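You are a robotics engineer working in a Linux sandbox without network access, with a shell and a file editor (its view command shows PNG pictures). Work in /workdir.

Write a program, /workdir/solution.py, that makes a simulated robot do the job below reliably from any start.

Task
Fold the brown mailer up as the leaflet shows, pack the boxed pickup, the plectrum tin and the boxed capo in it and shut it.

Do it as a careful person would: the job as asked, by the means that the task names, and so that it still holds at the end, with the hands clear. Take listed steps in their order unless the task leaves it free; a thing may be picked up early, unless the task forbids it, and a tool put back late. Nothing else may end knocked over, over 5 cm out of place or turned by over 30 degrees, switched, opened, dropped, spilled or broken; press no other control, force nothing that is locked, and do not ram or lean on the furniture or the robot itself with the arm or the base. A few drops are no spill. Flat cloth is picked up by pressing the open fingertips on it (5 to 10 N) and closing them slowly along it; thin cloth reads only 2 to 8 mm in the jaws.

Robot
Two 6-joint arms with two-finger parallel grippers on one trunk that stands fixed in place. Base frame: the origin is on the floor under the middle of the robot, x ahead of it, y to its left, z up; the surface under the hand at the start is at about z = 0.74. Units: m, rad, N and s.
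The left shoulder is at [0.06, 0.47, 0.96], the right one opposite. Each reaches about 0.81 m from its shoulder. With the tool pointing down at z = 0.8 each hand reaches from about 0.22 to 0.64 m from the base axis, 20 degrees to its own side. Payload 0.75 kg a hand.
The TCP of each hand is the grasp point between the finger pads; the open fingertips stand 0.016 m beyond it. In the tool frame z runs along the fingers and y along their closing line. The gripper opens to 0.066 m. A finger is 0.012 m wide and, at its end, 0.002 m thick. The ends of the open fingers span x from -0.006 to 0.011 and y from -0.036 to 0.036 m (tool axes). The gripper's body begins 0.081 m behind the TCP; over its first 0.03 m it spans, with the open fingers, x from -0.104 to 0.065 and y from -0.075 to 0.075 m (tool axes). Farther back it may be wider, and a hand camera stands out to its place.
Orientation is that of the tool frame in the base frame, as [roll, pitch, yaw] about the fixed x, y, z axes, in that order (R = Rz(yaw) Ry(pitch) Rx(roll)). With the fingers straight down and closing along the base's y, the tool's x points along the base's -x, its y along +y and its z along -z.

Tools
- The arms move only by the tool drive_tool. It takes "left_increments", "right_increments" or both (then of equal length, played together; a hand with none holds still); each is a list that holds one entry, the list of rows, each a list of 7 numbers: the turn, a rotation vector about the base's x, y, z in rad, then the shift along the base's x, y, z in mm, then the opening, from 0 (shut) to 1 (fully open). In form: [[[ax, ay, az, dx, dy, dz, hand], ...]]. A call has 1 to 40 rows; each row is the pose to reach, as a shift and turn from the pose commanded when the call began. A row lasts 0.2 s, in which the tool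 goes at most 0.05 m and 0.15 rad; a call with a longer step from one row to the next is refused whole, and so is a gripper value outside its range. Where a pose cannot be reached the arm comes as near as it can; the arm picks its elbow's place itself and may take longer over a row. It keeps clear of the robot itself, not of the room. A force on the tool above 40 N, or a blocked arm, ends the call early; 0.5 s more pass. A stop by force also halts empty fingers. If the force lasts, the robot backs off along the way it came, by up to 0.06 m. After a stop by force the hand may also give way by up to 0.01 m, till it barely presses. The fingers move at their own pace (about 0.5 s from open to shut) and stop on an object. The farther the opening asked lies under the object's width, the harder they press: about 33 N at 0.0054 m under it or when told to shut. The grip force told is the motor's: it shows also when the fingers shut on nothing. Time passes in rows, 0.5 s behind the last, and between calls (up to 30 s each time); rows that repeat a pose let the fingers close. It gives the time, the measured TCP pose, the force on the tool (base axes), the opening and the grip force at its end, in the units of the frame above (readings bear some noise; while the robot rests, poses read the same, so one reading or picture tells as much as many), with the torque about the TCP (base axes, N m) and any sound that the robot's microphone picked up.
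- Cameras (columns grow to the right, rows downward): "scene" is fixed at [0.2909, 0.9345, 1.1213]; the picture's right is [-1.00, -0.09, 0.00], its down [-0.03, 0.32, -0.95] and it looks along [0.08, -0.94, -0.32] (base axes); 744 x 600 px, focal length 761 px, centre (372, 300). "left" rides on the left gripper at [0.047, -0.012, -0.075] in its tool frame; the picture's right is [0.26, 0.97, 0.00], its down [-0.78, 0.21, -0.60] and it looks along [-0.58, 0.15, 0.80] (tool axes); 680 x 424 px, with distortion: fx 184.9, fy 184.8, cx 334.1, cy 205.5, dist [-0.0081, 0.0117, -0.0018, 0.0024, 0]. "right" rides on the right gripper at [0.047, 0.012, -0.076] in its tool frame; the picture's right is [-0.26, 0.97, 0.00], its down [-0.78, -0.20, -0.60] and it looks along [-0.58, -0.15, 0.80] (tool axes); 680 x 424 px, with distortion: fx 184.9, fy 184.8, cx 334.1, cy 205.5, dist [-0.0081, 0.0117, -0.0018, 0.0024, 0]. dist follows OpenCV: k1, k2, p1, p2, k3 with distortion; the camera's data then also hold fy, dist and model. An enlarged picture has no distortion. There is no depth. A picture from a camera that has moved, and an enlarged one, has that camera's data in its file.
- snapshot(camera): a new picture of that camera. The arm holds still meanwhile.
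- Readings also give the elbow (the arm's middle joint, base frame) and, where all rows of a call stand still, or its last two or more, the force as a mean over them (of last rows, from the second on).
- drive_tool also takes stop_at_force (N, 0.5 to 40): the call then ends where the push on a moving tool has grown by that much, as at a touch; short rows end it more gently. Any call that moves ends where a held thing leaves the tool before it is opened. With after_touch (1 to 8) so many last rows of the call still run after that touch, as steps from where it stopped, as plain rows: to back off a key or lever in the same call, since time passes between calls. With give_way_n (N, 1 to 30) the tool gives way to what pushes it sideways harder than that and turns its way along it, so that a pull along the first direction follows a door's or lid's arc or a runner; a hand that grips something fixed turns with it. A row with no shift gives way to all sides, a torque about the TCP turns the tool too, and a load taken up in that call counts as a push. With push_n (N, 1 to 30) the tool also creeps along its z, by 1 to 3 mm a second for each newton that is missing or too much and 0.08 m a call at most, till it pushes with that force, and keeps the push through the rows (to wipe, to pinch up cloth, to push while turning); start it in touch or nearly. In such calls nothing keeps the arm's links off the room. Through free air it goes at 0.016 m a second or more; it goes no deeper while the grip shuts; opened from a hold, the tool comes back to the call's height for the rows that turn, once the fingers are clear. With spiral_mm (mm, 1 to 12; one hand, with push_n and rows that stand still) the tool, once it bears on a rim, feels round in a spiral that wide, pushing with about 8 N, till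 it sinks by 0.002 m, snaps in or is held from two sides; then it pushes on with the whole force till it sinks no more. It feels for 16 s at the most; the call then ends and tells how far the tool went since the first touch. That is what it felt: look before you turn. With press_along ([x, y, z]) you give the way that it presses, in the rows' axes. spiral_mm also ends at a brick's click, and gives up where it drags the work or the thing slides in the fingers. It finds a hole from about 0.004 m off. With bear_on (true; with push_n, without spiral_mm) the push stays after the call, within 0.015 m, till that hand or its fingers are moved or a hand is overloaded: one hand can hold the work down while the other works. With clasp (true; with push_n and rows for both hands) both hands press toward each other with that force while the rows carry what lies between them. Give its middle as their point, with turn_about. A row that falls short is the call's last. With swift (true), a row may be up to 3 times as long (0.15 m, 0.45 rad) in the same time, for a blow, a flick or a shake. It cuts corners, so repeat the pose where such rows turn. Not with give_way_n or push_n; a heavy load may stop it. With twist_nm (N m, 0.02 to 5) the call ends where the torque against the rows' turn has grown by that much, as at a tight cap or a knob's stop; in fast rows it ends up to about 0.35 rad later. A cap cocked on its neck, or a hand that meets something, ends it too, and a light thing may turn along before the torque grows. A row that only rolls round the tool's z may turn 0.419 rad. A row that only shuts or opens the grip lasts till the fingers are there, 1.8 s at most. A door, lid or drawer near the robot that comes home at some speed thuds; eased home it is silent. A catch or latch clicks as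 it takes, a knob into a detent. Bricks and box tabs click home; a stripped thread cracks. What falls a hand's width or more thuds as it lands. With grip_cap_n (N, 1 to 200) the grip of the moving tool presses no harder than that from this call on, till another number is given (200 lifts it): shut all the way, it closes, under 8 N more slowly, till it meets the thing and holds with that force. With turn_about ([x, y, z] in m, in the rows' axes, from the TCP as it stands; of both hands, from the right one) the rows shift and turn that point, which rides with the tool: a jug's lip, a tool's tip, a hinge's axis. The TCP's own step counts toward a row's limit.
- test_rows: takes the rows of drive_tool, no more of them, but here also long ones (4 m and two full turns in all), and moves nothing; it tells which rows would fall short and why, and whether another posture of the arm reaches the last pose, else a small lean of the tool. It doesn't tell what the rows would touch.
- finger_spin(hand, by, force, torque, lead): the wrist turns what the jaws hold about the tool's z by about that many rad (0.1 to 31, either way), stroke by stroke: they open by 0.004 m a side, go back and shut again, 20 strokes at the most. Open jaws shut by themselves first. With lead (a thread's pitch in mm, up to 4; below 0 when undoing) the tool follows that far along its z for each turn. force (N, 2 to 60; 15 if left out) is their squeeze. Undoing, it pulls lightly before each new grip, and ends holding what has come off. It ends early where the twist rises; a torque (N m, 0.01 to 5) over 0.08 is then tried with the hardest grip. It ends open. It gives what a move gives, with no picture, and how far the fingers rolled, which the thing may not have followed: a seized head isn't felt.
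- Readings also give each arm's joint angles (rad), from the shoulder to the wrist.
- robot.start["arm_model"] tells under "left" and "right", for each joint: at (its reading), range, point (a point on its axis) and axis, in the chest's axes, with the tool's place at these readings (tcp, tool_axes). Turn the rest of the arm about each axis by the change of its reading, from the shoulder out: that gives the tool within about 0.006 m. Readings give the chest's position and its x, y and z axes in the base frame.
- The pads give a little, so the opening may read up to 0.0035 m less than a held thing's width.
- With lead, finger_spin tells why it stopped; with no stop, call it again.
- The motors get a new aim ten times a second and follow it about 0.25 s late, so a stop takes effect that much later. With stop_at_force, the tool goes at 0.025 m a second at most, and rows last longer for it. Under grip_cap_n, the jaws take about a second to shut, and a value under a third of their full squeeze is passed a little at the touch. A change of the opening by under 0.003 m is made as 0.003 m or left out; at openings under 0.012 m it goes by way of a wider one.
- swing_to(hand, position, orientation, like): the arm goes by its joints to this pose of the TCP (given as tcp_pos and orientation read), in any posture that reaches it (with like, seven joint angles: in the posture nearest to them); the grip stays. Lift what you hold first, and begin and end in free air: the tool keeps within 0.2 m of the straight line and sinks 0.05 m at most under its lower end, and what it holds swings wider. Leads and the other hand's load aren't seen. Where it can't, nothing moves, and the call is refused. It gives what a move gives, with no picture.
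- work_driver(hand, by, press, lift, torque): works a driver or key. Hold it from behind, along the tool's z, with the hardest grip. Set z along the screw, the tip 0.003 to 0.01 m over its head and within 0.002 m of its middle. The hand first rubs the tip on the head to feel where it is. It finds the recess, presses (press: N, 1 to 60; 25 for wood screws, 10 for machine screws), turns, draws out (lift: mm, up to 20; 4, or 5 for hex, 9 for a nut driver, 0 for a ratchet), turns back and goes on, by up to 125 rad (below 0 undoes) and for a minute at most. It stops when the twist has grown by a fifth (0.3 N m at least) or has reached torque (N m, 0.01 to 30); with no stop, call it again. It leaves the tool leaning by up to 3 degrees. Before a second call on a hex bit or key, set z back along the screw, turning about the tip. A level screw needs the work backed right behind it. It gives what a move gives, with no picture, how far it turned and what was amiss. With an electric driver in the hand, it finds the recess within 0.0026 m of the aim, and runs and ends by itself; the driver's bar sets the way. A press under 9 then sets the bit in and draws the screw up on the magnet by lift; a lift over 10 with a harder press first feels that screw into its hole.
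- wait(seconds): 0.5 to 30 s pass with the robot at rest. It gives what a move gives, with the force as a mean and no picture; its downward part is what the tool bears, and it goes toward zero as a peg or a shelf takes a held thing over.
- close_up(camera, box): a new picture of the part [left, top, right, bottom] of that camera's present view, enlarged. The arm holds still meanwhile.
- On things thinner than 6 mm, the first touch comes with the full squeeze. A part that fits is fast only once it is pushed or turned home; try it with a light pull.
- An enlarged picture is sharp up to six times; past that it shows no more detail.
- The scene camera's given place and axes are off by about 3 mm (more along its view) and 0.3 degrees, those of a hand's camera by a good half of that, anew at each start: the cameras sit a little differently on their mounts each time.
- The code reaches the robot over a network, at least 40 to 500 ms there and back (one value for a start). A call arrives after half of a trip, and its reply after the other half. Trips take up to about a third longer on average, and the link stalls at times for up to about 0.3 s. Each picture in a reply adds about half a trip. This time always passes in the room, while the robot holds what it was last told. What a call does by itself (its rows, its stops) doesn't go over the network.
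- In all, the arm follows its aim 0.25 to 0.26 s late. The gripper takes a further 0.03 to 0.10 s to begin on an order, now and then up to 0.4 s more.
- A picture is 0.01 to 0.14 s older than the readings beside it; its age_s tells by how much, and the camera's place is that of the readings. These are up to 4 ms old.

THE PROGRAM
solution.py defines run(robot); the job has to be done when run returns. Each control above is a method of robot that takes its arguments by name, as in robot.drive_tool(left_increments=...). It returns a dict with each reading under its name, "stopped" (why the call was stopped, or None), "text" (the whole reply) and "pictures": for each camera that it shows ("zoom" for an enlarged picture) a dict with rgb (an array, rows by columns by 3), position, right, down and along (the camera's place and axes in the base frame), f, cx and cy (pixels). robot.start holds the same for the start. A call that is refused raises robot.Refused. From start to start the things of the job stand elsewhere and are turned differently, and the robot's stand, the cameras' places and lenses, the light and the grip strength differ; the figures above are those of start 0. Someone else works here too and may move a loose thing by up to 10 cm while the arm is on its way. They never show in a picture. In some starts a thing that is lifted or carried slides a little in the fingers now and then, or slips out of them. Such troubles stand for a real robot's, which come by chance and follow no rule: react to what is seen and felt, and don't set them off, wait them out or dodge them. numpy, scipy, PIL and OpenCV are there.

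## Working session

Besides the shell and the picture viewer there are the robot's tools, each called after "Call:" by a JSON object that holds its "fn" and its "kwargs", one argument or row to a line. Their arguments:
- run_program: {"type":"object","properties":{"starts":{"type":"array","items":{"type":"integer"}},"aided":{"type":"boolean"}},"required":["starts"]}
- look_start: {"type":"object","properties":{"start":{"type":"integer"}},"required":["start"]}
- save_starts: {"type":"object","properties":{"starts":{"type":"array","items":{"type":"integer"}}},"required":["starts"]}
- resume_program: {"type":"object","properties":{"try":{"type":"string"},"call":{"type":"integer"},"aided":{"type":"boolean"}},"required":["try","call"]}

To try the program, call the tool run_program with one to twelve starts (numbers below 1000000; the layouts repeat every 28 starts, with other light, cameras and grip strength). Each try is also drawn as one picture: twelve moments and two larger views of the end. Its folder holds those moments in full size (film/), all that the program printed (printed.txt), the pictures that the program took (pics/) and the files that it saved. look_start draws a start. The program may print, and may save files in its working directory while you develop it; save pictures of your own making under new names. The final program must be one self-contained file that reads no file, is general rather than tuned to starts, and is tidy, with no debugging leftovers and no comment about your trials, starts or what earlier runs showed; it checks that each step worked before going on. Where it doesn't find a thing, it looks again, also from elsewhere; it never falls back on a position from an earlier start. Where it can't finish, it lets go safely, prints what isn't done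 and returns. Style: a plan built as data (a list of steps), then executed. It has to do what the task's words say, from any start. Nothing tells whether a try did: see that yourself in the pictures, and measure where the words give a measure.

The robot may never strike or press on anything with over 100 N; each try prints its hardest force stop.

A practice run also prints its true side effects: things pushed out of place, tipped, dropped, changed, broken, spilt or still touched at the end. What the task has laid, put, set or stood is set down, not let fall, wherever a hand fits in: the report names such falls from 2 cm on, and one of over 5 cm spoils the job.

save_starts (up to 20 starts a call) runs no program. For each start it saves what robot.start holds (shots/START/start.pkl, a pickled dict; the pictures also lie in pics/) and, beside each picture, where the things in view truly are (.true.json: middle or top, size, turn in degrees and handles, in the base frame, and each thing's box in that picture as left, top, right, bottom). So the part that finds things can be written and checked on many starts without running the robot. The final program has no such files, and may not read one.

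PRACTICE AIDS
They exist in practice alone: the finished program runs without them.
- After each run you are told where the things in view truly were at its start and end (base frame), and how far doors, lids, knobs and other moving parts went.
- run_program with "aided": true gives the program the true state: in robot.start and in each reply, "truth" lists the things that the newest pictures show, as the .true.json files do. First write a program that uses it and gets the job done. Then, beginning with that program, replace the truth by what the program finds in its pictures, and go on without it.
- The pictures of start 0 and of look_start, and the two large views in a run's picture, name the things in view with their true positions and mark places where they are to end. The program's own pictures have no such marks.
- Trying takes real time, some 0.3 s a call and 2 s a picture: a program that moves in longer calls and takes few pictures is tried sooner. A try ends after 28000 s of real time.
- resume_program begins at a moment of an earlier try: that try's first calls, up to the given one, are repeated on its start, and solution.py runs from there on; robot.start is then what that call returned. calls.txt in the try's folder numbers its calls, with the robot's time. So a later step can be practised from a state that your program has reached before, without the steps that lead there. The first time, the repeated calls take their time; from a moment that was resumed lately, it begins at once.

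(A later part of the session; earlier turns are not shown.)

```bash
cd /workdir; cat src/c_vision.py src/f_job.py
```

```text
# ------------------------------------------------------------------ seeing the mailer

# What the open fingers hide in the left hand's picture; the right one's is its mirror image.
FINGER_OUTLINES = (
    [(-20, 105), (80, 130), (281, 131), (277, 170), (172, 350), (136, 371), (95, 430), (-20, 430)],
    [(396, 163), (546, 232), (700, 252), (700, 430), (458, 430), (419, 366), (381, 190)])


def chart_blank():
    """A map of the flat blank in millimetres, and samples along all its edges and creases."""
    chart, samples = np.full((480, 520), -1, np.int16), []
    for index, panel in enumerate(PANELS.values()):
        cv2.fillPoly(chart, [np.int32((panel.outline + CHART_ORIGIN)[:, ::-1].round())], index)
        for a, b in zip(panel.outline, np.roll(panel.outline, -1, axis=0)):
            count, along = int(np.linalg.norm(b - a) / 4), unit(b - a)
            samples += [(index, *(a + (b - a) * (k + 0.5) / count), 0, along[1], -along[0], 0)
                        for k in range(count)]
    samples = np.array(samples)
    return chart, samples[:, 0].astype(int), samples[:, 1:4], samples[:, 4:]


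CHART_ORIGIN = vec(150, 260)
CHART, EDGE_PANELS, EDGE_POINTS, EDGE_OUTWARD = chart_blank()


def dots(a, b):
    return np.sum(a * b, axis=-1)


def units(v):
    return v / (np.linalg.norm(v, axis=-1, keepdims=True) + 1e-9)


def carry(frames, panels, points):
    return np.einsum("nij,nj->ni", frames[0][panels], points) + frames[1][panels]


def cast(frames, eye, rays):
    """For each ray, the first panel that it meets (or -1), and after how many of its lengths."""
    origins = np.einsum("pji,pj->pi", frames[0], eye - frames[1])[:, None]
    rays = rays @ frames[0]
    reach = -origins[..., 2] / np.where(np.abs(rays[..., 2]) < 1e-9, 1e-9, rays[..., 2])
    cells = origins[..., :2] + reach[..., None] * rays[..., :2] + CHART_ORIGIN + 0.5
    cells = np.clip(cells, 0, np.array(CHART.shape) - 1).astype(int)
    hit = (CHART[cells[..., 0], cells[..., 1]] == np.arange(len(NAMES))[:, None]) & (reach > 0)
    reach = np.where(hit, reach, np.inf)
    return np.where(hit.any(axis=0), reach.argmin(axis=0), -1), reach.min(axis=0)


class View:
    """A picture from a hand's camera."""

    def __init__(self, picture, arm, hidden=()):
        self.arm, self.joints = arm, arm.joints
        pos, rot = arm.chain(arm.joints)[:2]
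        axes = np.stack([picture[key] for key in ("right", "down", "along")], axis=1)
        self.mount = ((np.array(picture["position"]) * 1000 - pos) @ rot, rot.T @ axes)
        self.focus = vec(picture["f"], picture["fy"])
        self.centre = vec(picture["cx"], picture["cy"]) - 0.5
        self.lens = picture["dist"]
        self.rgb = cv2.GaussianBlur(picture["rgb"].astype(np.float32), (0, 0), 0.8)
        self.light = self.rgb.sum(axis=2) + 10
        self.tint = (self.rgb[..., 0] - self.rgb[..., 2]) / self.light
        free = np.pad(np.ones((self.light.shape[0] - 4, self.light.shape[1] - 4), np.float32), 2)
        for outline in map(np.array, FINGER_OUTLINES):
            if arm.name == "right":
                outline[:, 0] = 668 - outline[:, 0]
            cv2.fillPoly(free, [np.int32(outline)], 0)
        self.free, self.usable = free, free * (self.light > 85)
        self.hide(hidden)

    def imagined(self, q, hidden=()):
        """The same camera with the arm in another posture."""
        view = copy.copy(self)
        view.joints, view.usable = q, self.free.copy()
        view.hide(hidden)
        return view

    def hide(self, spheres):
        """Leave out what some balls (rows of x, y, z, radius) cover of the picture."""
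        eye, axes = self.pose()
        turns = np.arange(0, 360, 30)[:, None]
        for *centre, radius in spheres:
            sight = centre - eye
            if sight @ axes[:, 2] > radius:
                across = unit(np.cross(sight, axes[:, 0]))
                rim = across * cosd(turns) + np.cross(unit(sight), across) * sind(turns)
                cv2.fillPoly(self.usable, [np.int32(self.project(centre + rim * (radius + 4)))], 0)

    def pose(self):
        pos, rot = self.arm.chain(self.joints + self.arm.offset)[:2]
        return pos + rot @ (self.mount[0] + self.arm.camera_shift), rot @ self.mount[1]

    def project(self, points):
        eye, axes = self.pose()
        local = (points - eye) @ axes
        flat = np.clip(local[..., :2] / np.maximum(local[..., 2:], 1e-3), -3, 3)
        x, y, r2 = flat[..., 0], flat[..., 1], dots(flat, flat)
        k1, k2, p1, p2, k3 = self.lens
        gain = 1 + r2 * (k1 + r2 * (k2 + r2 * k3)) + 2 * (p1 * y + p2 * x)
        return (flat * gain[..., None] + r2[..., None] * vec(p2, p1)) * self.focus + self.centre

    def sample(self, image, pixels):
        """Values of one of this view's images at an array (rows, columns, 2) of pixels."""
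        return cv2.remap(image, pixels.astype(np.float32), None, cv2.INTER_LINEAR)

    def edges(self, mailer):
        """Edges of the mailer that this view should show, and which of them are its outline."""
        frames, eye = mailer.frames(), self.pose()[0]
        sight = carry(frames, EDGE_PANELS, EDGE_POINTS) - eye
        seen = self.sample(self.usable, self.project(eye + sight)[None])[0] > 0.99
        seen[0] |= not seen.any()
        panels, points, sight = EDGE_PANELS[seen], EDGE_POINTS[seen], sight[seen]
        normal = frames[0][panels, :, 2]
        outward = np.einsum("nij,nj->ni", frames[0][panels], EDGE_OUTWARD[seen])
        along = np.cross(normal, outward)
        across = units(np.cross(along, sight))
        across *= np.sign(dots(across, outward))[:, None]
        facing = -np.sign(dots(sight, normal))
        points[:, 2] = facing * CARD / 2 * (facing * dots(normal, across) > 0)
        distance = np.linalg.norm(sight, axis=1)
        (own, reach), (near, _), (far, far_reach) = (
            cast(frames, eye, sight + across * (distance * pixels / self.focus[0])[:, None])
            for pixels in (-1.5, 2.5, 6))
        shown = (own == panels) | ((own < 0) & (np.abs(dots(units(sight), normal)) < 0.3))
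        outline = (near < 0) & (far < 0)
        contrast = (far >= 0) & (near >= 0) & (
            (np.abs(dots(frames[0][far, :, 2], normal)) < 0.85) | ((far_reach - 1) * distance > 25))
        keep = shown & (outline | contrast)
        pixels = self.project(eye + sight[keep])
        tangent = units(self.project(eye + (sight + along)[keep]) - pixels)
        normals = tangent[:, ::-1] * vec(1, -1)
        normals *= np.sign(dots(self.project(eye + (sight + across)[keep]) - pixels, normals))[:, None]
        return panels[keep], points[keep], normals, outline[keep]

    def tells(self, mailer, steps):
        """How much this view would tell about some of the mailer's values, in units of steps."""
        panels, points, normals, outline = self.edges(mailer)
        pixels = self.project(carry(mailer.frames(), panels, points))
        slopes = np.array([dots(self.project(carry(
            mailer.but({key: mailer[key] + step}).frames(), panels, points)) - pixels, normals)
            for key, step in steps.items()])
        return slopes * np.where(outline, 1.0, 0.3) @ slopes.T / 8

    def matches(self, mailer, radius):
        """For each such edge, the strongest one in the picture within radius pixels of it."""
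        panels, points, normals, outline = self.edges(mailer)
        if not len(panels):
            return Matches(panels, points, normals, normals, np.zeros(0), np.zeros(0), outline)
        pixels = self.project(carry(mailer.frames(), panels, points))
        steps = np.arange(-radius - 1.5, radius + 1.6, 0.5)
        lines = pixels[:, None] + normals[:, None] * steps[:, None]
        tint, light, usable = (self.sample(image, lines)
                               for image in (self.tint, self.light, self.usable))
        strength = np.where(outline[:, None], (tint[:, :-6] - tint[:, 6:]) / 0.05,
                            np.abs(np.log((light[:, :-6] + 1) / (light[:, 6:] + 1))) / 0.1)
        strength *= (usable[:, :-6] > 0.99) & (usable[:, 6:] > 0.99) & (tint[:, :-6] > 0.12)
        best = (np.sqrt(np.maximum(strength, 0)) * (1 - 0.3 * (steps[3:-3] / radius) ** 2)).argmax(1)
        miss = steps[3:-3][best]
        found = (strength[np.arange(len(best)), best] > 1) & (np.abs(miss) < radius)
        return Matches(panels, points, normals, pixels + normals * miss[:, None], miss,
                       found * np.where(outline, 1.0, 0.6), outline)


OFFSET_SPREAD = [0.02, 0.015, 0.02, 0.05, 0.03, 0.03]
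Matches = namedtuple("Matches", "panels points normals targets miss weights outline")


def fit(views, mailer, spreads, radii=(14, 10, 7, 5, 3, 3), arms=()):
    """Move the named values of the mailer, and the arms' calibration, till its edges fit."""
    def apply(x):
        for arm, offset in zip(arms, x[len(spreads):].reshape(-1, 6)):
            arm.offset = offset
        return mailer.but(dict(zip(spreads, x)))

    def misses(x):
        frames = apply(x).frames()
        return np.concatenate([dots(view.project(carry(frames, m.panels, m.points)) - m.targets,
                                    m.normals) for view, m in zip(views, matches)])

    expected = np.concatenate([[mailer[key] for key in spreads], np.zeros(6 * len(arms))])
    scale = np.concatenate([list(spreads.values())] + [OFFSET_SPREAD] * len(arms))
    x = np.concatenate([expected[:len(spreads)]] + [arm.offset for arm in arms])
    for radius in radii:
        matches = [view.matches(apply(x), radius) for view in views]
        trust = np.concatenate([m.weights for m in matches])
        miss = misses(x)
        slopes = np.stack([(misses(x + step) - miss) * 1e3 for step in np.diag(scale) / 1e3], axis=1)
        width, step = max(radius / 5, 0.7), np.zeros(len(x))
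        for _ in range(8):
            weights = trust / (width ** 2 + (miss + slopes @ step) ** 2) / 8
            step = -np.linalg.solve(slopes.T * weights @ slopes + np.eye(len(x)),
                                    slopes.T @ (weights * miss) + (x - expected) / scale)
        x = x + step * scale
    return apply(x)


def agreement(views, mailer, names=NAMES, within=2.0):
    """How many outline samples of some panels lie on an edge, and how many are in view."""
    good = total = 0
    for view in views:
        m = view.matches(mailer, 4)
        chosen = m.outline & np.isin(m.panels, [NAMES.index(name) for name in names])
        good += np.sum(chosen & (m.weights > 0) & (np.abs(m.miss) <= within))
        total += np.sum(chosen)
    return good, total


TABLE_GRID = np.stack(np.meshgrid(np.arange(-100, 900, 4.0), np.arange(-400, 760, 4.0), [TABLE],
                                  indexing="ij"), axis=-1)[:, :, 0]


def find_blank(views):
    """The place of the flat blank on the table, roughly, and the share of it that was seen."""
    on_table = (TABLE_GRID[..., 0] > 185) & (TABLE_GRID[..., 0] < 700)
    evidence = np.zeros(on_table.shape, np.float32)
    for view in views:
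        pixels = view.project(TABLE_GRID)
        tint = view.sample(view.tint, pixels)
        usable = on_table & (view.sample(view.usable, pixels) > 0.99)
        plain = tint[usable & (tint > 0) & (tint < 0.32)]
        if len(plain) > 200:
            split = cv2.threshold(np.uint8(plain * 750), 0, 1, cv2.THRESH_OTSU)[0] / 750
            evidence += usable * np.clip((tint - np.clip(split, 0.1, 0.21)) / 0.04, -1, 1)
    evidence, best = np.clip(evidence, -1, 1), (0.0, None)
    cells = np.stack(np.mgrid[-85:86, -85:86], axis=-1) * 4.0
    for yaw in range(-180, 180, 4):
        local = cells @ rot_z(np.radians(yaw))[:2, :2] + CHART_ORIGIN
        shape = cv2.remap(np.float32(CHART >= 0), np.float32(local[..., ::-1]), None,
                          cv2.INTER_NEAREST)
        pattern = 2 * shape - cv2.dilate(shape, np.ones((15, 15), np.uint8))
        scores = cv2.filter2D(evidence, -1, pattern, borderType=cv2.BORDER_CONSTANT) / shape.sum()
        cell = np.unravel_index(scores.argmax(), scores.shape)
        if scores[cell] > best[0]:
            best = (scores[cell], flat_mailer(*TABLE_GRID[cell][:2], float(yaw)))
    return best


def camera_shift(views):
    """How far a camera sits from its nominal place on the hand, told by the fingertips in view."""
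    view = views[-1]
    light = np.percentile([other.light for other in views], 75, axis=0).astype(np.float32)
    pos, rot = view.arm.chain(view.joints + view.arm.offset)[:2]
    corners = np.array([(12.2, 37.5, 2), (8.8, 33, 16), (-1.2, 33, 16), (-4, 33, 2)])
    points, ahead, inside = [], [], []
    for mirror in (vec(1, 1, 1), vec(1, -1, 1)):
        for a, b in zip(corners * mirror, corners[1:] * mirror):
            for t in np.linspace(0.2, 0.8, 8):
                points.append(a + t * (b - a))
                ahead.append(points[-1] + unit(b - a))
                inside.append(vec(4, 35, 2) * mirror)

    def project(local, shift):
        return view.project(pos + (local + shift) @ rot.T)

    shift = np.zeros(3)
    for radius in (12, 8, 4, 3, 3):
        pixels = project(np.array(points), shift)
        normals = units(project(np.array(ahead), shift) - pixels)[:, ::-1] * vec(1, -1)
        normals *= np.sign(dots(pixels - project(np.array(inside), shift), normals))[:, None]
        steps = np.linspace(-radius, radius, 61)
        profile = view.sample(light, pixels[:, None] + normals[:, None] * steps[:, None])
        dark, bright = profile.min(axis=1, keepdims=True), profile.max(axis=1, keepdims=True)
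        level = np.clip((profile - dark) / (bright - dark + 1) * 2 - 0.5, 0, 1)
        miss = radius * (1 - 2 * level.mean(axis=1))
        weights = (bright[:, 0] > 1.6 * dark[:, 0]) * 1.0
        slopes = np.stack([dots(project(np.array(points), shift + step) - pixels, normals)
                           for step in np.eye(3)], axis=1)
        shift = shift + np.linalg.solve(slopes.T * weights @ slopes + np.eye(3) * 0.3,
                                        slopes.T @ (weights * miss))
    return view.arm.camera_shift - shift
# ------------------------------------------------------------------ moving and looking

PLACE = {"x": 30.0, "y": 30.0, "yaw": 10.0}


class Job:
    """The robot, and what it knows of the things on the table."""

    def __init__(self, robot):
        self.robot, self.rig = robot, Rig(robot)
        self.arms = self.rig.arms
        self.cameras = {name: View(robot.start["pictures"][name], arm)
                        for name, arm in self.arms.items()}
        self.random = np.random.default_rng(1)
        self.mailer = None
        self.things = {}
        self.holding = dict.fromkeys(SIDES)
        self.board_home = None
        self.locked, self.packed = set(), set()

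    def standing(self, name):
        arm = self.arms[name]
        return balls(arm, arm.goal, arm.way.gap)

    def parked(self, name):
        return balls(self.arms[name], PARKED, JAWS)

    def room(self, name):
        blocks = FURNITURE + list(self.things.values())
        if self.mailer:
            blocks += panel_blocks(self.mailer)
        return Room(self.arms[name], self.arms[OTHER[name]], blocks)

    def travel(self, name, q, gap=JAWS, rest=2):
        arm = self.arms[name]
        if arm.goal[4] * q[4] < 0:
            self.travel(name, REARED[np.sign(arm.goal[4])], arm.way.gap, rest=0)
            self.rig.swing(name, REARED[np.sign(q[4])])
        route = self.room(name).route(arm.goal, q, max(gap, arm.way.gap))
        arm.bias = np.zeros(6)
        self.rig.play({name: arm.jointwise(route, gap)}, rest)

    def park(self, name):
        if np.abs(self.arms[name].goal - PARKED).max() > 0.01:
            self.travel(name, PARKED, rest=0)

    def snap(self, name):
        other = self.arms[OTHER[name]]
        return View(self.robot.snapshot(camera=name)["pictures"][name], self.arms[name],
                    balls(other, other.joints, other.gap))

    def view_from(self, name, q):
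        self.travel(name, q, rest=3)
        return self.snap(name)

    def viewpoints(self, name, target, distances, scatter, count):
        """Free postures in which a hand's camera faces a target."""
        arm, room, found = self.arms[name], self.room(name), []
        for _ in range(count * 25):
            azimuth, closing = self.random.uniform(0, 360, 2)
            rot = attitude(azimuth, self.random.uniform(0, 50), closing)
            eye = (target + self.random.normal(0, scatter, 3) * vec(1, 1, 0)
                   - rot[:, 2] * self.random.uniform(*distances))
            q = arm.solve(Way(eye + rot @ (TIP - self.cameras[name].mount[0]), rot))
            if (q is not None and q[4] > 0.4 and abs(q[3]) < 1.7 and abs(q[5]) < 2.8
                    and q[2] > 0.5 and room.clearance(q, JAWS) > 40):
                found.append(q)
                if len(found) == count:
                    break
        return found

    def overview(self, name, x, y):
        side = SIDES[name]
        return self.view_from(name, self.arms[name].solve(
            Way(vec(x, y, 990), attitude(90 * side, 20, 90))))

    def glances(self, creases, count):
        """Postures of the free hands that together tell most about the mailer and some creases."""
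        m, options = self.mailer, []
        target = np.mean([m.point(0, 0, 30)] + [m.on(name, *PANELS[name].outline.mean(axis=0))
                                                for name in creases], axis=0)
        wanted = {"x": 1.0, "y": 1.0, "yaw": 0.5, **dict.fromkeys(creases, 1.0)}
        for name in SIDES:
            hidden = self.standing(OTHER[name]) if self.holding[OTHER[name]] else ()
            for q in [] if self.holding[name] else self.viewpoints(name, target, (190, 320), 30, 24):
                options.append((name, q, self.cameras[name].imagined(q, hidden).tells(m, wanted)))
        chosen, known = [], np.eye(len(wanted)) / 200
        while options and len(chosen) < count:
            name, q, told = options.pop(int(np.argmin(
                [np.trace(np.linalg.inv(known + told)) for _, _, told in options])))
            options = [option for option in options
                       if option[0] != name or np.abs(option[1] - q).max() > 0.5]
            chosen.append((name, q))
            known = known + told
        return chosen

    def look_round(self, glances):
        """Views from some postures, by one hand after the other; both end parked."""
        views = []
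        for name in sorted(SIDES, key=lambda name: -np.abs(self.arms[name].goal - PARKED).max()):
            if not self.holding[name]:
                views += [self.view_from(name, q) for hand, q in glances if hand == name]
                self.park(name)
        return views

    def inspect(self, *creases):
        """Look at the mailer, to learn its place and the angles of some creases."""
        self.mailer = self.interpret(self.look_round(self.glances(creases, 3)), creases)

    def confirm(self, name):
        pass


def survey(job):
    """Find the flat blank, and learn from views of it where both hands truly are."""
    for name in SIDES:
        job.rig.swing(name, PARKED)
    views = [job.overview("left", 300, 200)]
    score, job.mailer = find_blank(views)
    if score < 0.45:
        raise Failed("the mailer is not in view")
    arms = list(job.arms.values())
    job.mailer = fit(views, job.mailer, PLACE, (24, 18, 14, 10, 7, 5), arms)
    for name, side in SIDES.items():
        options = [q for q in job.viewpoints(name, job.mailer.point(40, 40 * side - 20, 0),
                                             (180, 280), 50, 90)
                   if job.cameras[name].imagined(q).edges(job.mailer)[3].sum() > 170]
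        taken = [max(options, key=lambda q: job.arms[name].tip(q)[0][2])]
        while len(taken) < 8:
            taken.append(max(options, key=lambda q: min(
                np.linalg.norm((q - other) * vec(2, 2, 2, 1.3, 1.3, 0.6)) for other in taken)))
        while taken:
            q = taken.pop(0)
            views.append(job.view_from(name, q))
            job.arms[name].camera_shift = camera_shift([v for v in views if v.arm.name == name])
            job.mailer = fit(views, job.mailer, PLACE, (24, 16, 10, 6, 4, 3), arms)
            taken.sort(key=lambda other: np.abs(other - q).max())
        job.park(name)
    for arm in arms:
        arm.way = Way(*arm.tip(arm.goal), JAWS)
    good, total = agreement(views, job.mailer)
    if good < 0.75 * total:
        raise Failed("the views of the blank do not agree")
```

```bash
cd /workdir; cat src/g_stroke.py src/h_fold.py src/i_pack.py
```

```text
# ------------------------------------------------------------------ strokes

# One moment of a stroke: the hand's way point, the mailer as it should then be, and whether
# the stroke pauses there for something else to happen.
Moment = namedtuple("Moment", "way mailer pause", defaults=(False,))
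Choice = namedtuple("Choice", "score name stroke start swept")
HALF_ROLL = np.diag([-1.0, -1.0, 1.0])
STIFF = 335  # nearer than this to its shoulder, an arm is too stiff to press gently


def at(mailer, place, rot, gap=0.0, finger=0, force=(0, 0, 0)):
    """A moment with the fingertips, or that of one finger, at a place; all in the mailer's axes."""
    rot = mailer.rot @ rot
    pos = mailer.point(*place) - rot[:, 1] * finger * gap / 2
    return Moment(Way(pos, rot, gap, mailer.rot @ vec(*force)), mailer)


def grip(mailer, panel, u, v, heading, gap=0.0, force=(0, 0, 0), back=0.0):
    """A moment with the jaws about a panel; the hand lies towards a heading on the flat blank."""
    axes = mailer.axes(panel)
    z = -axes @ vec(cosd(heading), sind(heading), 0)
    rot = np.stack([np.cross(axes[:, 2], z), axes[:, 2], z], axis=1)
    return Moment(Way(mailer.on(panel, u, v) - z * back, rot, gap, mailer.rot @ vec(*force)), mailer)


def slowly(moments, speed=25.0):
    return [moment._replace(way=moment.way._replace(speed=speed)) for moment in moments]


def stay(moment, seconds=0.8):
    return moment._replace(way=moment.way._replace(stay=seconds))


def pause(moment):
    return moment._replace(pause=True)


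def rate(arm, stroke, bent, others, around):
    """A stroke with the room (mm) that an arm has all along it, or None if there is none."""
    postures = []
    for moment in stroke:
        q = arm.solve(moment.way, bent)
        if q is None or (postures and np.abs(q - postures[-1]).max() > 1.3):
            return None
        postures.append(q)
    postures, swept = np.array(postures), []
    worst = 120 * min((postures - arm.limits[0]).min(), (arm.limits[1] - postures).min(),
                      (postures[:, 2].min() - arm.crook - 0.13) * 0.6,
                      (np.abs(postures[:, 4]).min() - 0.2) * 0.6)
    for q, moment in zip(postures, stroke):
        spheres = balls(arm, q, moment.way.gap)
        below = stack(FURNITURE[:1] + panel_blocks(moment.mailer))
        worst = min(worst, from_blocks(spheres, around).min() + 5, from_balls(spheres, others).min(),
                    from_blocks(spheres[2 * len(FINGER_BALLS):], below).min() + 5)
        if worst < 0:
            return None
        swept.append(spheres)
    return Choice(worst, arm.name, stroke, postures[0], np.array(swept))


def choices(job, name, strokes, others=None, handled=(), enough=14):
    """The strokes that an arm has room for, best first; earlier ones are preferred."""
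    others = job.standing(OTHER[name]) if others is None else others
    around = stack(FURNITURE[1:] + [job.things[key] for key in job.things if key not in handled])
    found = []
    for rank, stroke in enumerate(strokes):
        rolled = [moment._replace(way=moment.way._replace(rot=moment.way.rot @ HALF_ROLL))
                  for moment in stroke]
        for option, bent in itertools.product((stroke, rolled), (1, -1)):
            choice = rate(job.arms[name], option, bent, others, around)
            if choice:
                twist = abs(choice.start[5]) / 3 + max(abs(choice.start[3]) - 2, 0) + 3 * (1 - bent)
                found.append(choice._replace(score=min(choice.score, 15) - 0.3 * rank - twist))
        if found and max(choice.score for choice in found) > enough - 0.3 * rank:
            break
    return sorted(found, key=lambda choice: -choice.score)


def best_choice(job, name, strokes, **wishes):
    for choice in choices(job, name, strokes, **wishes):
        return choice
    raise Failed(f"no room for the {name} hand")


def best_pair(job, strokes):
    """A stroke for each hand, such that they have room when they pass each moment together."""
    best = (0, None)
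    for pair in itertools.product(*(
            choices(job, name, strokes[name], job.parked(OTHER[name]), enough=99)[:12]
            for name in SIDES)):
        apart = min(from_balls(*spheres).min() for spheres in zip(pair[0].swept, pair[1].swept))
        score = min(apart, 15) + sum(choice.score + 15 for choice in pair)
        if apart > 0 and score > best[0]:
            best = (score, pair)
    if best[1] is None:
        raise Failed("no room for both hands")
    return best[1]


def best_hold(job, name, options, *tasks):
    """The way of holding the mailer that leaves the other hand most room for its coming strokes."""
    works = [choices(job, OTHER[name], strokes, job.parked(name), enough=99) for strokes in tasks]
    best = Choice(-99, *[None] * 4)
    for rank, option in enumerate(options if all(works) else []):
        for hold in choices(job, name, [option]):
            score = min([max(min(work.score + 6,
                                 from_balls(hold.swept[-1], np.concatenate(work.swept)).min())
                             for work in task) for task in works], default=15)
            score = min(score, hold.score + 6, 15) - 0.03 * rank if score > 0 else -99
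            best = max(best, hold._replace(score=score), key=lambda choice: choice.score)
        if best.score > 13:
            break
    if best.stroke is None:
        raise Failed(f"no room for the {name} hand to hold the mailer")
    return best


class Stroke:
    """A chosen stroke under way; making one takes the hand to its first moment."""

    def __init__(self, job, choice):
        self.job, self.name, self.moments = job, choice.name, choice.stroke[1:]
        job.travel(choice.name, choice.start, choice.stroke[0].way.gap)
        job.rig.trim(choice.name)
        job.confirm(choice.name)

    def phase(self):
        """Take the moments up to the next pause."""
        end = next((i + 1 for i, moment in enumerate(self.moments) if moment.pause), None)
        phase, self.moments = self.moments[:end], self.moments[end:] if end else []
        return phase

    def go(self):
        carry_on(self.job, self.name, self.phase())
        return self


def carry_on(job, name, moments):
    """Follow moments of a stroke; if the other hand holds the mailer, it braces against them."""
    other = job.arms[OTHER[name]]
    stations = {name: job.arms[name].cartesian([moment.way for moment in moments])}
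    if other.way.force[2] < 0 and job.holding[other.name]:
        yielding = rot_z(other.goal[0])[:, 1]
        stations[other.name] = [
            (other.goal, other.way._replace(
                force=UP * other.way.force[2] - 0.75 * yielding * (yielding @ way.force)))
            for _, way in stations[name]]
    job.rig.play(stations)
    job.mailer = moments[-1].mailer


def perform(job, name, strokes, **wishes):
    """Make the best of some strokes, up to its first pause."""
    return Stroke(job, best_choice(job, name, strokes, **wishes)).go()


def in_step(job, *choices):
    """The hands make their strokes, passing each moment together."""
    strokes = [Stroke(job, choice) for choice in choices]
    stations = {stroke.name: [] for stroke in strokes}
    for moments in zip(*(stroke.moments for stroke in strokes)):
        legs = [(job.arms[name], [moment.way], part[-1] if part else None)
                for (name, part), moment in zip(stations.items(), moments)]
        count = max(len(arm.cartesian(ways, start)) for arm, ways, start in legs)
        for arm, ways, start in legs:
            stations[arm.name] += arm.cartesian(ways, start, count)
    job.rig.play(stations)
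    job.mailer = moments[0].mailer


def let_go(job, name):
    """Ease off, open jaws that are pinching, and draw the hand back along its fingers."""
    if job.holding[name]:
        way = job.arms[name].way._replace(force=np.zeros(3))
        opened = way if job.holding[name] == "table" else way._replace(gap=36.0)
        job.holding[name] = None
        job.rig.follow(name, way, opened, opened._replace(pos=way.pos - way.rot[:, 2] * 45), rest=0)
    job.park(name)
# ------------------------------------------------------------------ strokes that hold and move

def anchors(m, name, places, press, later):
    """Ways to press the mailer down at one of some places, while it takes some later shapes."""
    for (u, v), lean, turn, across in itertools.product(
            places, (30, 42, 15, 52), (0, -25, 25, -50, 50), (1, 0)):
        azimuth = bearing(shoulder_of(name) - m.point(u, v, 0)) - m["yaw"] + turn
        rot = attitude(azimuth, lean, azimuth + 90 * across)
        level = CARD + 5 * sind(lean) * across
        moments = [at(m, (u, v, level + height), rot, 24.0 * across, force=-UP * force)
                   for height, force in ((25, 0), (0, 0), (0, press))]
        yield moments[:2] + [pause(moments[2])] + [Moment(moments[2].way, shape) for shape in later]


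def blank_drag(name, shapes, v, lean):
    """Press on the flat blank, and draw it through some places."""
    points = [shape.point(0, v, CARD + 5 * sind(lean) - 1) for shape in shapes]
    azimuth = bearing(shoulder_of(name) - np.mean(points, axis=0))
    rot = attitude(azimuth, lean, azimuth + 90)
    pull = unit(points[-1] - points[0] + UP * 1e-6) * 1.8 - UP * 6
    return ([Moment(Way(points[0] + UP * rise, rot, 0.0, -UP * press), shapes[0])
             for rise, press in ((35, 0), (0, 0), (0, 6))]
            + [Moment(Way(point, rot, 0.0, pull), shape) for point, shape in zip(points, shapes)]
            + [Moment(Way(points[-1], rot, 0.0, pull, stay=0.8), shapes[-1])]
            + [Moment(Way(points[-1] + UP * rise, rot), shapes[-1]) for rise in (0, 35)])


def board_push(m, board, onward, distance, lean):
    """Open fingertips push on the middle of an edge of the board."""
    rot = attitude(bearing(onward), lean, bearing(onward) + 90)
    edge = vec(*board.centre[:2], TABLE + 3.5) - onward * (np.abs(onward @ board.rot) @ board.half)
    return [Moment(Way(edge + onward * (along - 6) + UP * rise, rot, JAWS, onward * push), m)
            for along, rise, push in ((-14, 50, 0), (-14, 0, 0), (0, 0, 0), (distance / 8, 0, 1.2),
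                                      (distance, 0, 1.2), (distance - 14, 0, 0),
                                      (distance - 14, 50, 0))]


def wall_top(m, side, v, slant):
    """Pinch the front wall from its top edge, set it upright and press it on the table."""
    def moment(angle, gap=0.0, back=0.0, press=0.0):
        return grip(m.but({"front": angle}), "front", -100, v * SIDES[side],
                    SIDES[side] * (180 - slant), gap, -UP * press, back)

    return ([moment(m["front"], 45, 62), moment(m["front"], 45), pause(moment(m["front"]))]
            + [moment(angle) for angle in np.linspace(m["front"], 90, 3)[1:]]
            + [moment(90, press=8)])


def wall_side(m, side, u, tilt, place):
    """Pinch a finished side wall from above, draw the mailer to a place and press it down."""
    def moment(share, height=42.0, gap=0.0, press=0.0):
        return at(m.moved(place, share), (u, 94.8 * SIDES[side], height),
                  about_v(-tilt) @ attitude(0, 0, 90), gap, force=-UP * press)

    return [moment(0, 88, 34), moment(0, 42, 34), moment(0), moment(0.5), pause(moment(1)),
            moment(1, press=8)]


def back_stop(m, side, lean, azimuth):
    """Shut fingers stand on the table behind the back wall, so that the mailer cannot slide."""
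    s = SIDES[side]
    return slowly([at(m, (69 + away, 68 * s, height), attitude(azimuth * s, lean, azimuth * s),
                      force=-UP * press) for away, height, press
                   in ((20, 30, 0), (12, 9, 0), (0, 7, 0), (0, 0, 0), (0, 0, 10))], 30)


# ------------------------------------------------------------------ strokes that fold the box

RELAXING = 30.0  # seconds for which a crease is held, so that it springs back less


def ear_lift(m, wall, side, lean, push):
    """A fingertip pushes on the edge of an ear that lies flat, and takes it up by friction."""
    s, ear = SIDES[side], f"{side} {wall} ear"
    u = 82 if wall == "back" else -82

    def moment(angle, outside, rise, share, press=0.0):
        turn = about_w(90 * s)
        rot = turn @ about_v(6 - 0.3 * angle) @ attitude(90, lean * s, 0)
        radial, onward = vec(cosd(angle), 0, sind(angle)), vec(-sind(angle), 0, cosd(angle))
        place = 56.4 * radial + vec(outside, 0, rise + 5 * sind(abs(lean)))
        force = onward * min(angle / 11, 1.3) * (share > 0) - radial * push * share - UP * press
        return at(m.but({ear: angle}), vec(u, 94.8 * s, 0) + turn @ place, rot, 56.0, 1, turn @ force)

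    return ([moment(0, 5, 25, 0), moment(0, 5, 6, 0), moment(0, 5, 0, 0, 3),
             stay(moment(0, -1, 0, 1, 3)), stay(moment(0, -1, 0, 1))]
            + slowly([moment(angle, -1 - angle / 15, 0, 1) for angle in (5, 12, 24, 36, 48)])
            + [stay(moment(48, -4.2, 0, 1), 0.6), moment(34, -3, 0, 0.6), moment(22, -2, 0, 0),
               moment(22, 9, 0, 0), moment(22, 9, 20, 0)])


def ear_raise(m, wall, side, slant, peak, bend):
    """Pinch an ear that stands a little off the table, and raise its wall by it."""
    s, ear, out = SIDES[side], f"{side} {wall} ear", 1 if wall == "back" else -1
    heading = np.degrees(np.arctan2(s * cosd(slant), out * sind(slant)))

    def moment(angle):
        lifting = np.interp(angle, (0, 15, 30, 50), (0, 4, 2.5, 2.5))
        shape = m.but({wall: angle, ear: np.interp(angle, (0, peak), (45, bend))})
        return grip(shape, ear, 106 * out, 120 * s, heading,
                    force=lifting * vec(-out * sind(angle), 0, cosd(angle)))

    held = moment(m[wall]).way
    lower = vec(*held.pos[:2], max(TABLE + 6 + 5 * abs(held.rot[2, 0]),
                                   m.on(ear, 106 * out, 120 * s)[2] - 14))
    return ([Moment(Way(lower + held.rot[:, 1] * 17 + m.rot[:, 1] * s * away + UP * rise,
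                        held.rot, 34.0), m) for away, rise in ((42, 25), (42, 2), (8, 0))]
            + [moment(angle) for angle in np.linspace(m[wall], peak, 5)])


def wing_over(m, side, slant, place):
    """Pinch a wing, draw the blank to a place by it, and fold the back wall far over."""
    s, peak = SIDES[side], 150

    def moment(shape, angle, lid=0.0, gap=0.0, back=0.0, press=0.0):
        return grip(shape.but({"back": angle, "lid": lid}), side + " wing", 210, 118 * s,
                    s * (90 - slant), gap, -UP * press, back)

    end, start, lid = m.moved(place), m["back"], m["lid"]
    beyond, there = (end.moved(end.point(u, 0, 0)[:2]) for u in (-7, -30))
    over = [moment(beyond.moved(there.point(0, 0, 0)[:2], share), angle, bent, press=press)
            for share, angle, bent, press in ((0.4, 80, 7, 0), (0.8, 98, 8, 0), (1, 116, 6, 2),
                                              (1, 134, 3, 3), (1, peak, 0, 4))]
    return ([moment(m, start, lid, 45, 55), moment(m, start, lid, 45), pause(moment(m, start, lid)),
             moment(m, 62), moment(beyond, 62), *over[:-1], pause(over[-1]),
             pause(moment(there, peak, 0, JAWS)), pause(moment(there, peak, 0, press=2))]
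            + [moment(there, angle) for angle in (134, 112, 91)]
            + [moment(end, 91), moment(end, 91, 0, 45), moment(end, 85, 0, 45, 55)])


def wall_press(m, lean, azimuth, closing):
    """Shut fingers press the back wall further over, where it lies nearly flat already."""
    def moment(angle, rise=0.0, press=0.0):
        shape = m.but({"back": angle, "lid": 0.0})
        return at(shape, shape.local(shape.on("back", 131, 15, -3.5)) + UP * rise,
                  attitude(azimuth, lean, closing), force=-UP * press)

    start = m["back"]
    return [moment(start, 45), pause(moment(start, 0, 2)),
            *slowly([stay(moment(161, 0, 3.5), RELAXING), pause(moment(start, 0, 2))], 30),
            moment(start, 45)]


def ear_in(m, wall, side, azimuths, lean, height, standoff):
    """Shut fingers push an ear round the end of its standing wall, and beyond its place."""
    s, ear, out, peak = SIDES[side], f"{side} {wall} ear", 1 if wall == "back" else -1, 135

    def moment(angle, spare=0.0, reach=44.0, rise=0.0, load=0.0):
        shape = m.but({ear: angle})
        azimuth = s * np.interp(angle, (0, peak), azimuths) + m["yaw"]
        pos = shape.on(ear, out * (61.5 + height), s * (94.8 + reach), -standoff - spare)
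        return Moment(Way(pos + UP * rise, attitude(azimuth, lean, azimuth + 90), 0.0,
                          shape.axes(ear)[:, 2] * load), shape)

    start, rest = min(m[ear], 40) - 6, 0.6 * peak
    return ([moment(start, 8, 85, 25), moment(start, 8, 80), moment(start, 5)]
            + [moment(angle, load=1.3) for angle in np.linspace(start + 15, peak, 7)]
            + [stay(moment(peak, load=1.3), RELAXING)]
            + [moment(angle, load=0.5) for angle in np.linspace(peak, rest, 4)[1:]]
            + [moment(rest, 14), moment(rest, 40, rise=35)])


def flap_roll(m, side, u, tilt, spin):
    """From under a side flap's tip: raise it, roll it over the ears and squeeze it flat."""
    s = SIDES[side]
    outer, top, inner = (f"{side} {name}" for name in ("outer", "top", "inner"))

    def moment(angles, reach, lean, gap=0.0, load=0.0, rise=0.0):
        shape = m.but(dict(zip((outer, top, inner), angles)))
        if angles[0] > 60:
            shape = shape.but({f"{side} {wall} ear": 90 for wall in ("front", "back")})
        tip = shape.on(inner, u, s * (176.3 + reach), -2.5) + UP * rise
        rot = (about_v(-tilt) @ attitude(90 * s, lean, 90)
               @ about_w(np.interp(angles[0], (30, 90), (spin, 0))))
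        return at(shape, m.local(tip), rot, gap, -s, shape.axes(inner)[:, 2] @ m.rot * load)

    def astride(height, pull):
        return at(moment((90, 90, 90), 0, 0).mailer, (u, 94.7 * s, height),
                  about_v(-tilt) @ attitude(0, 0, 90), force=UP * pull)

    flat = (0, 0, 0)
    return [moment(flat, 100, 44, rise=45), pause(moment(flat, 100, 44, rise=19)),
            pause(moment(flat, 50, 44, rise=19)),
            moment((16, 3, 3), 48, 44, load=0.8), moment((30, 6, 6), 48, 44, load=1),
            moment((45, 6, 6), 48, 40, load=1), moment((60, 6, 6), 48, 36, load=1),
            moment((75, 6, 6), 48, 31, load=1),
            moment((90, 6, 6), 48, 26, load=1.2), moment((91, 25, 13), 46, 12, 30, 2.5),
            moment((91, 50, 13), 44, 4, 66, 2.8), moment((91, 77, 13), 43, 0, 66, 3),
            stay(moment((91, 90, 30), 42, 0, 66, 2.5)),
            *slowly([moment((91, 90, 52), 41, 0, 44, 2), moment((91, 90, 68), 39, 0, 30, 1),
                     astride(41, 4), stay(astride(42, 6), 0.4)])]
# ------------------------------------------------------------------ strokes that pack and shut

GRASP = about_v(-16) @ attitude(0, 0, -90)
GRIP_HEIGHT = 5.5


def packing(m, block, turn, v):
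    """Take a thing across its width, carry it low and set it down in the mailer.

    Near a side wall the hand leans away from that wall.
    """
    width, held, lean = 2 * block.half[1], block.rot @ about_w(turn), 12 * np.sign(v)
    grasp = block.centre + held @ vec(-4, 0, GRIP_HEIGHT - block.half[2])
    rot, back = m.rot @ about_u(lean) @ GRASP, m.rot @ about_u(lean) @ UP
    down = m.point(-1, v, CARD + block.half[1] * abs(sind(lean))) + back * GRIP_HEIGHT
    above = down + back * 84
    lifted, beside = grasp + UP * 28, m.point(-20, -165, 42)
    if m.local(grasp)[1] > -165:
        lifted[2] = above[2]
        beside = (lifted + above) / 2
    spin = rot_log(rot @ (held @ GRASP).T)
    return ([Moment(Way(grasp + UP * 55, held @ GRASP, width + 20), m),
             Moment(Way(grasp, held @ GRASP, width + 20), m, True),
             Moment(Way(grasp, held @ GRASP, speed=100, stay=1.2), m, True)]
            + [Moment(Way(lifted + t * (beside - lifted), rot_exp(t * spin) @ held @ GRASP,
                          speed=70), m) for t in (0, 0.33, 0.67, 1)]
            + [Moment(Way(vec(*beside[:2], above[2]), rot, speed=70), m),
               Moment(Way(above, rot, speed=70), m, True), Moment(Way(down + back * 8, rot), m),
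               Moment(Way(down, rot, 0.0, -UP * 2, 20, 0.4), m),
               Moment(Way(down, rot, width + 7, speed=100), m),
               Moment(Way(down + back * 30, rot, width + 7), m),
               Moment(Way(above + back * 10 - m.rot[:, 0] * 10, rot, width + 7), m)])


def tuck_fold(m, side, slant):
    """Pinch the tuck flap from its side, and turn it in while the lid stays where it is."""
    s, start, peak, rest = SIDES[side], m["tuck"], 118, 56

    def moment(angle, gap=0.0, back=0.0):
        return grip(m.but({"tuck": angle}), "tuck", 283, 56 * s, s * (90 - slant), gap, back=back)

    return ([moment(start, 40, 50), moment(start, 40)]
            + [moment(angle) for angle in np.linspace(start, peak, 5)]
            + [moment((peak + rest) / 2), moment(rest), moment(rest, 26), moment(rest, 26, 50)])


def wings_fold(m, side, slant):
    """For either hand: pinch a wing and turn it in, in turn with the other hand.

    The lid leans back meanwhile, so that the wings pass over the side walls.
    """
    def moment(right, left, lid, gap=0.0, back=0.0):
        shape = m.but({"right wing": right, "left wing": left, "lid": lid})
        return grip(shape, side + " wing", 200, 119 * SIDES[side], SIDES[side] * slant, gap,
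                    back=back)

    right, left, lid = m["right wing"], m["left wing"], m["lid"]
    return ([moment(right, left, lid, 40, 55), moment(right, left, lid, 40), moment(right, left, lid)]
            + [moment(angle, left, -6) for angle in (*np.linspace(right, 100, 5)[1:], 75, 50)]
            + [moment(50, angle, -6) for angle in (*np.linspace(left, 100, 5)[1:], 75)]
            + [moment(50, 50, 0), moment(50, 50, 0, 26), moment(50, 50, 0, 26, 55)])


def wings_squeeze(m, side, slant):
    """For either hand: roll a wing on, squeeze it flat against the lid and bend the lid by it."""
    s, wing = SIDES[side], side + " wing"

    def moment(angle, gap, load=0.0, lid=m["lid"], back=0.0):
        shape = m.but({"right wing": angle, "left wing": angle, "lid": lid})
        rot = grip(shape, "lid", 0, 0, s * (90 - slant)).way.rot
        tip = shape.on(wing, 200, 125 * s, -3 if gap else 1.5) - rot[:, 2] * back
        return Moment(Way(tip - rot[:, 1] * gap / 2, rot, gap, shape.axes(wing)[:, 2] * load), shape)

    start = min(m["right wing"], m["left wing"], 60) - 8
    return ([moment(start, 60, back=40), moment(start, 60), moment(72, 66, 1.2), moment(97, 66, 2.7),
             moment(120, 50, 3), moment(140, 36, 2), moment(156, 24, 1)]
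            + slowly([moment(174, 0, lid=lid) for lid in np.linspace(m["lid"], 68, 4)]
                     + [moment(152, 26, lid=54), moment(122, 44, lid=40)], 70)
            + [moment(90, 52, lid=32), moment(90, 52, lid=32, back=45)])


def lid_shut(m, v, lean):
    """Open jaws take the edge between lid and tuck flap, lead the flap in and press the lid home."""
    def moment(lid, tuck, on_lid=0.0, on_tuck=0.0, free=0.0, rise=0.0):
        shape = m.but({"lid": lid, "tuck": tuck})
        rear = shape.on("lid", 217, v, -2.5)
        span = (1 - free) * (rear - shape.on("tuck", 290, v, -2.5)) + free * JAWS * m.rot[:, 0]
        y, x, gap = unit(span), m.rot[:, 1], min(np.linalg.norm(span), JAWS)
        rot = np.stack([x, y, np.cross(x, y)], axis=1) @ about_v(lean)
        force = shape.axes("lid")[:, 2] * on_lid + shape.axes("tuck")[:, 2] * on_tuck
        return Moment(Way(rear - y * gap / 2 + UP * rise, rot, gap, force, 25), shape)

    lid, tuck = np.clip(m["lid"], 40, 50), m["tuck"]
    return [moment(lid, tuck, rise=45), moment(lid, tuck), moment(50, tuck + 8, 0.5, 0.4),
            moment(51, 80, 0.4, 1.6), moment(52, 100, 0.6, 2.8),
            stay(moment(52, 120, 1.0, 4.0)), moment(60, 120, 1.4, 4.0), moment(67, 116, 1.8, 3.6),
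            moment(69, 108, 3, free=0.5), moment(72, 108, 3, free=1), moment(80, 100, 4, free=1),
            moment(90, 90, 5, free=1), stay(moment(91, 90, 10, free=1), 3),
            moment(90, 90, free=1), moment(90, 90, free=1, rise=45)]
```

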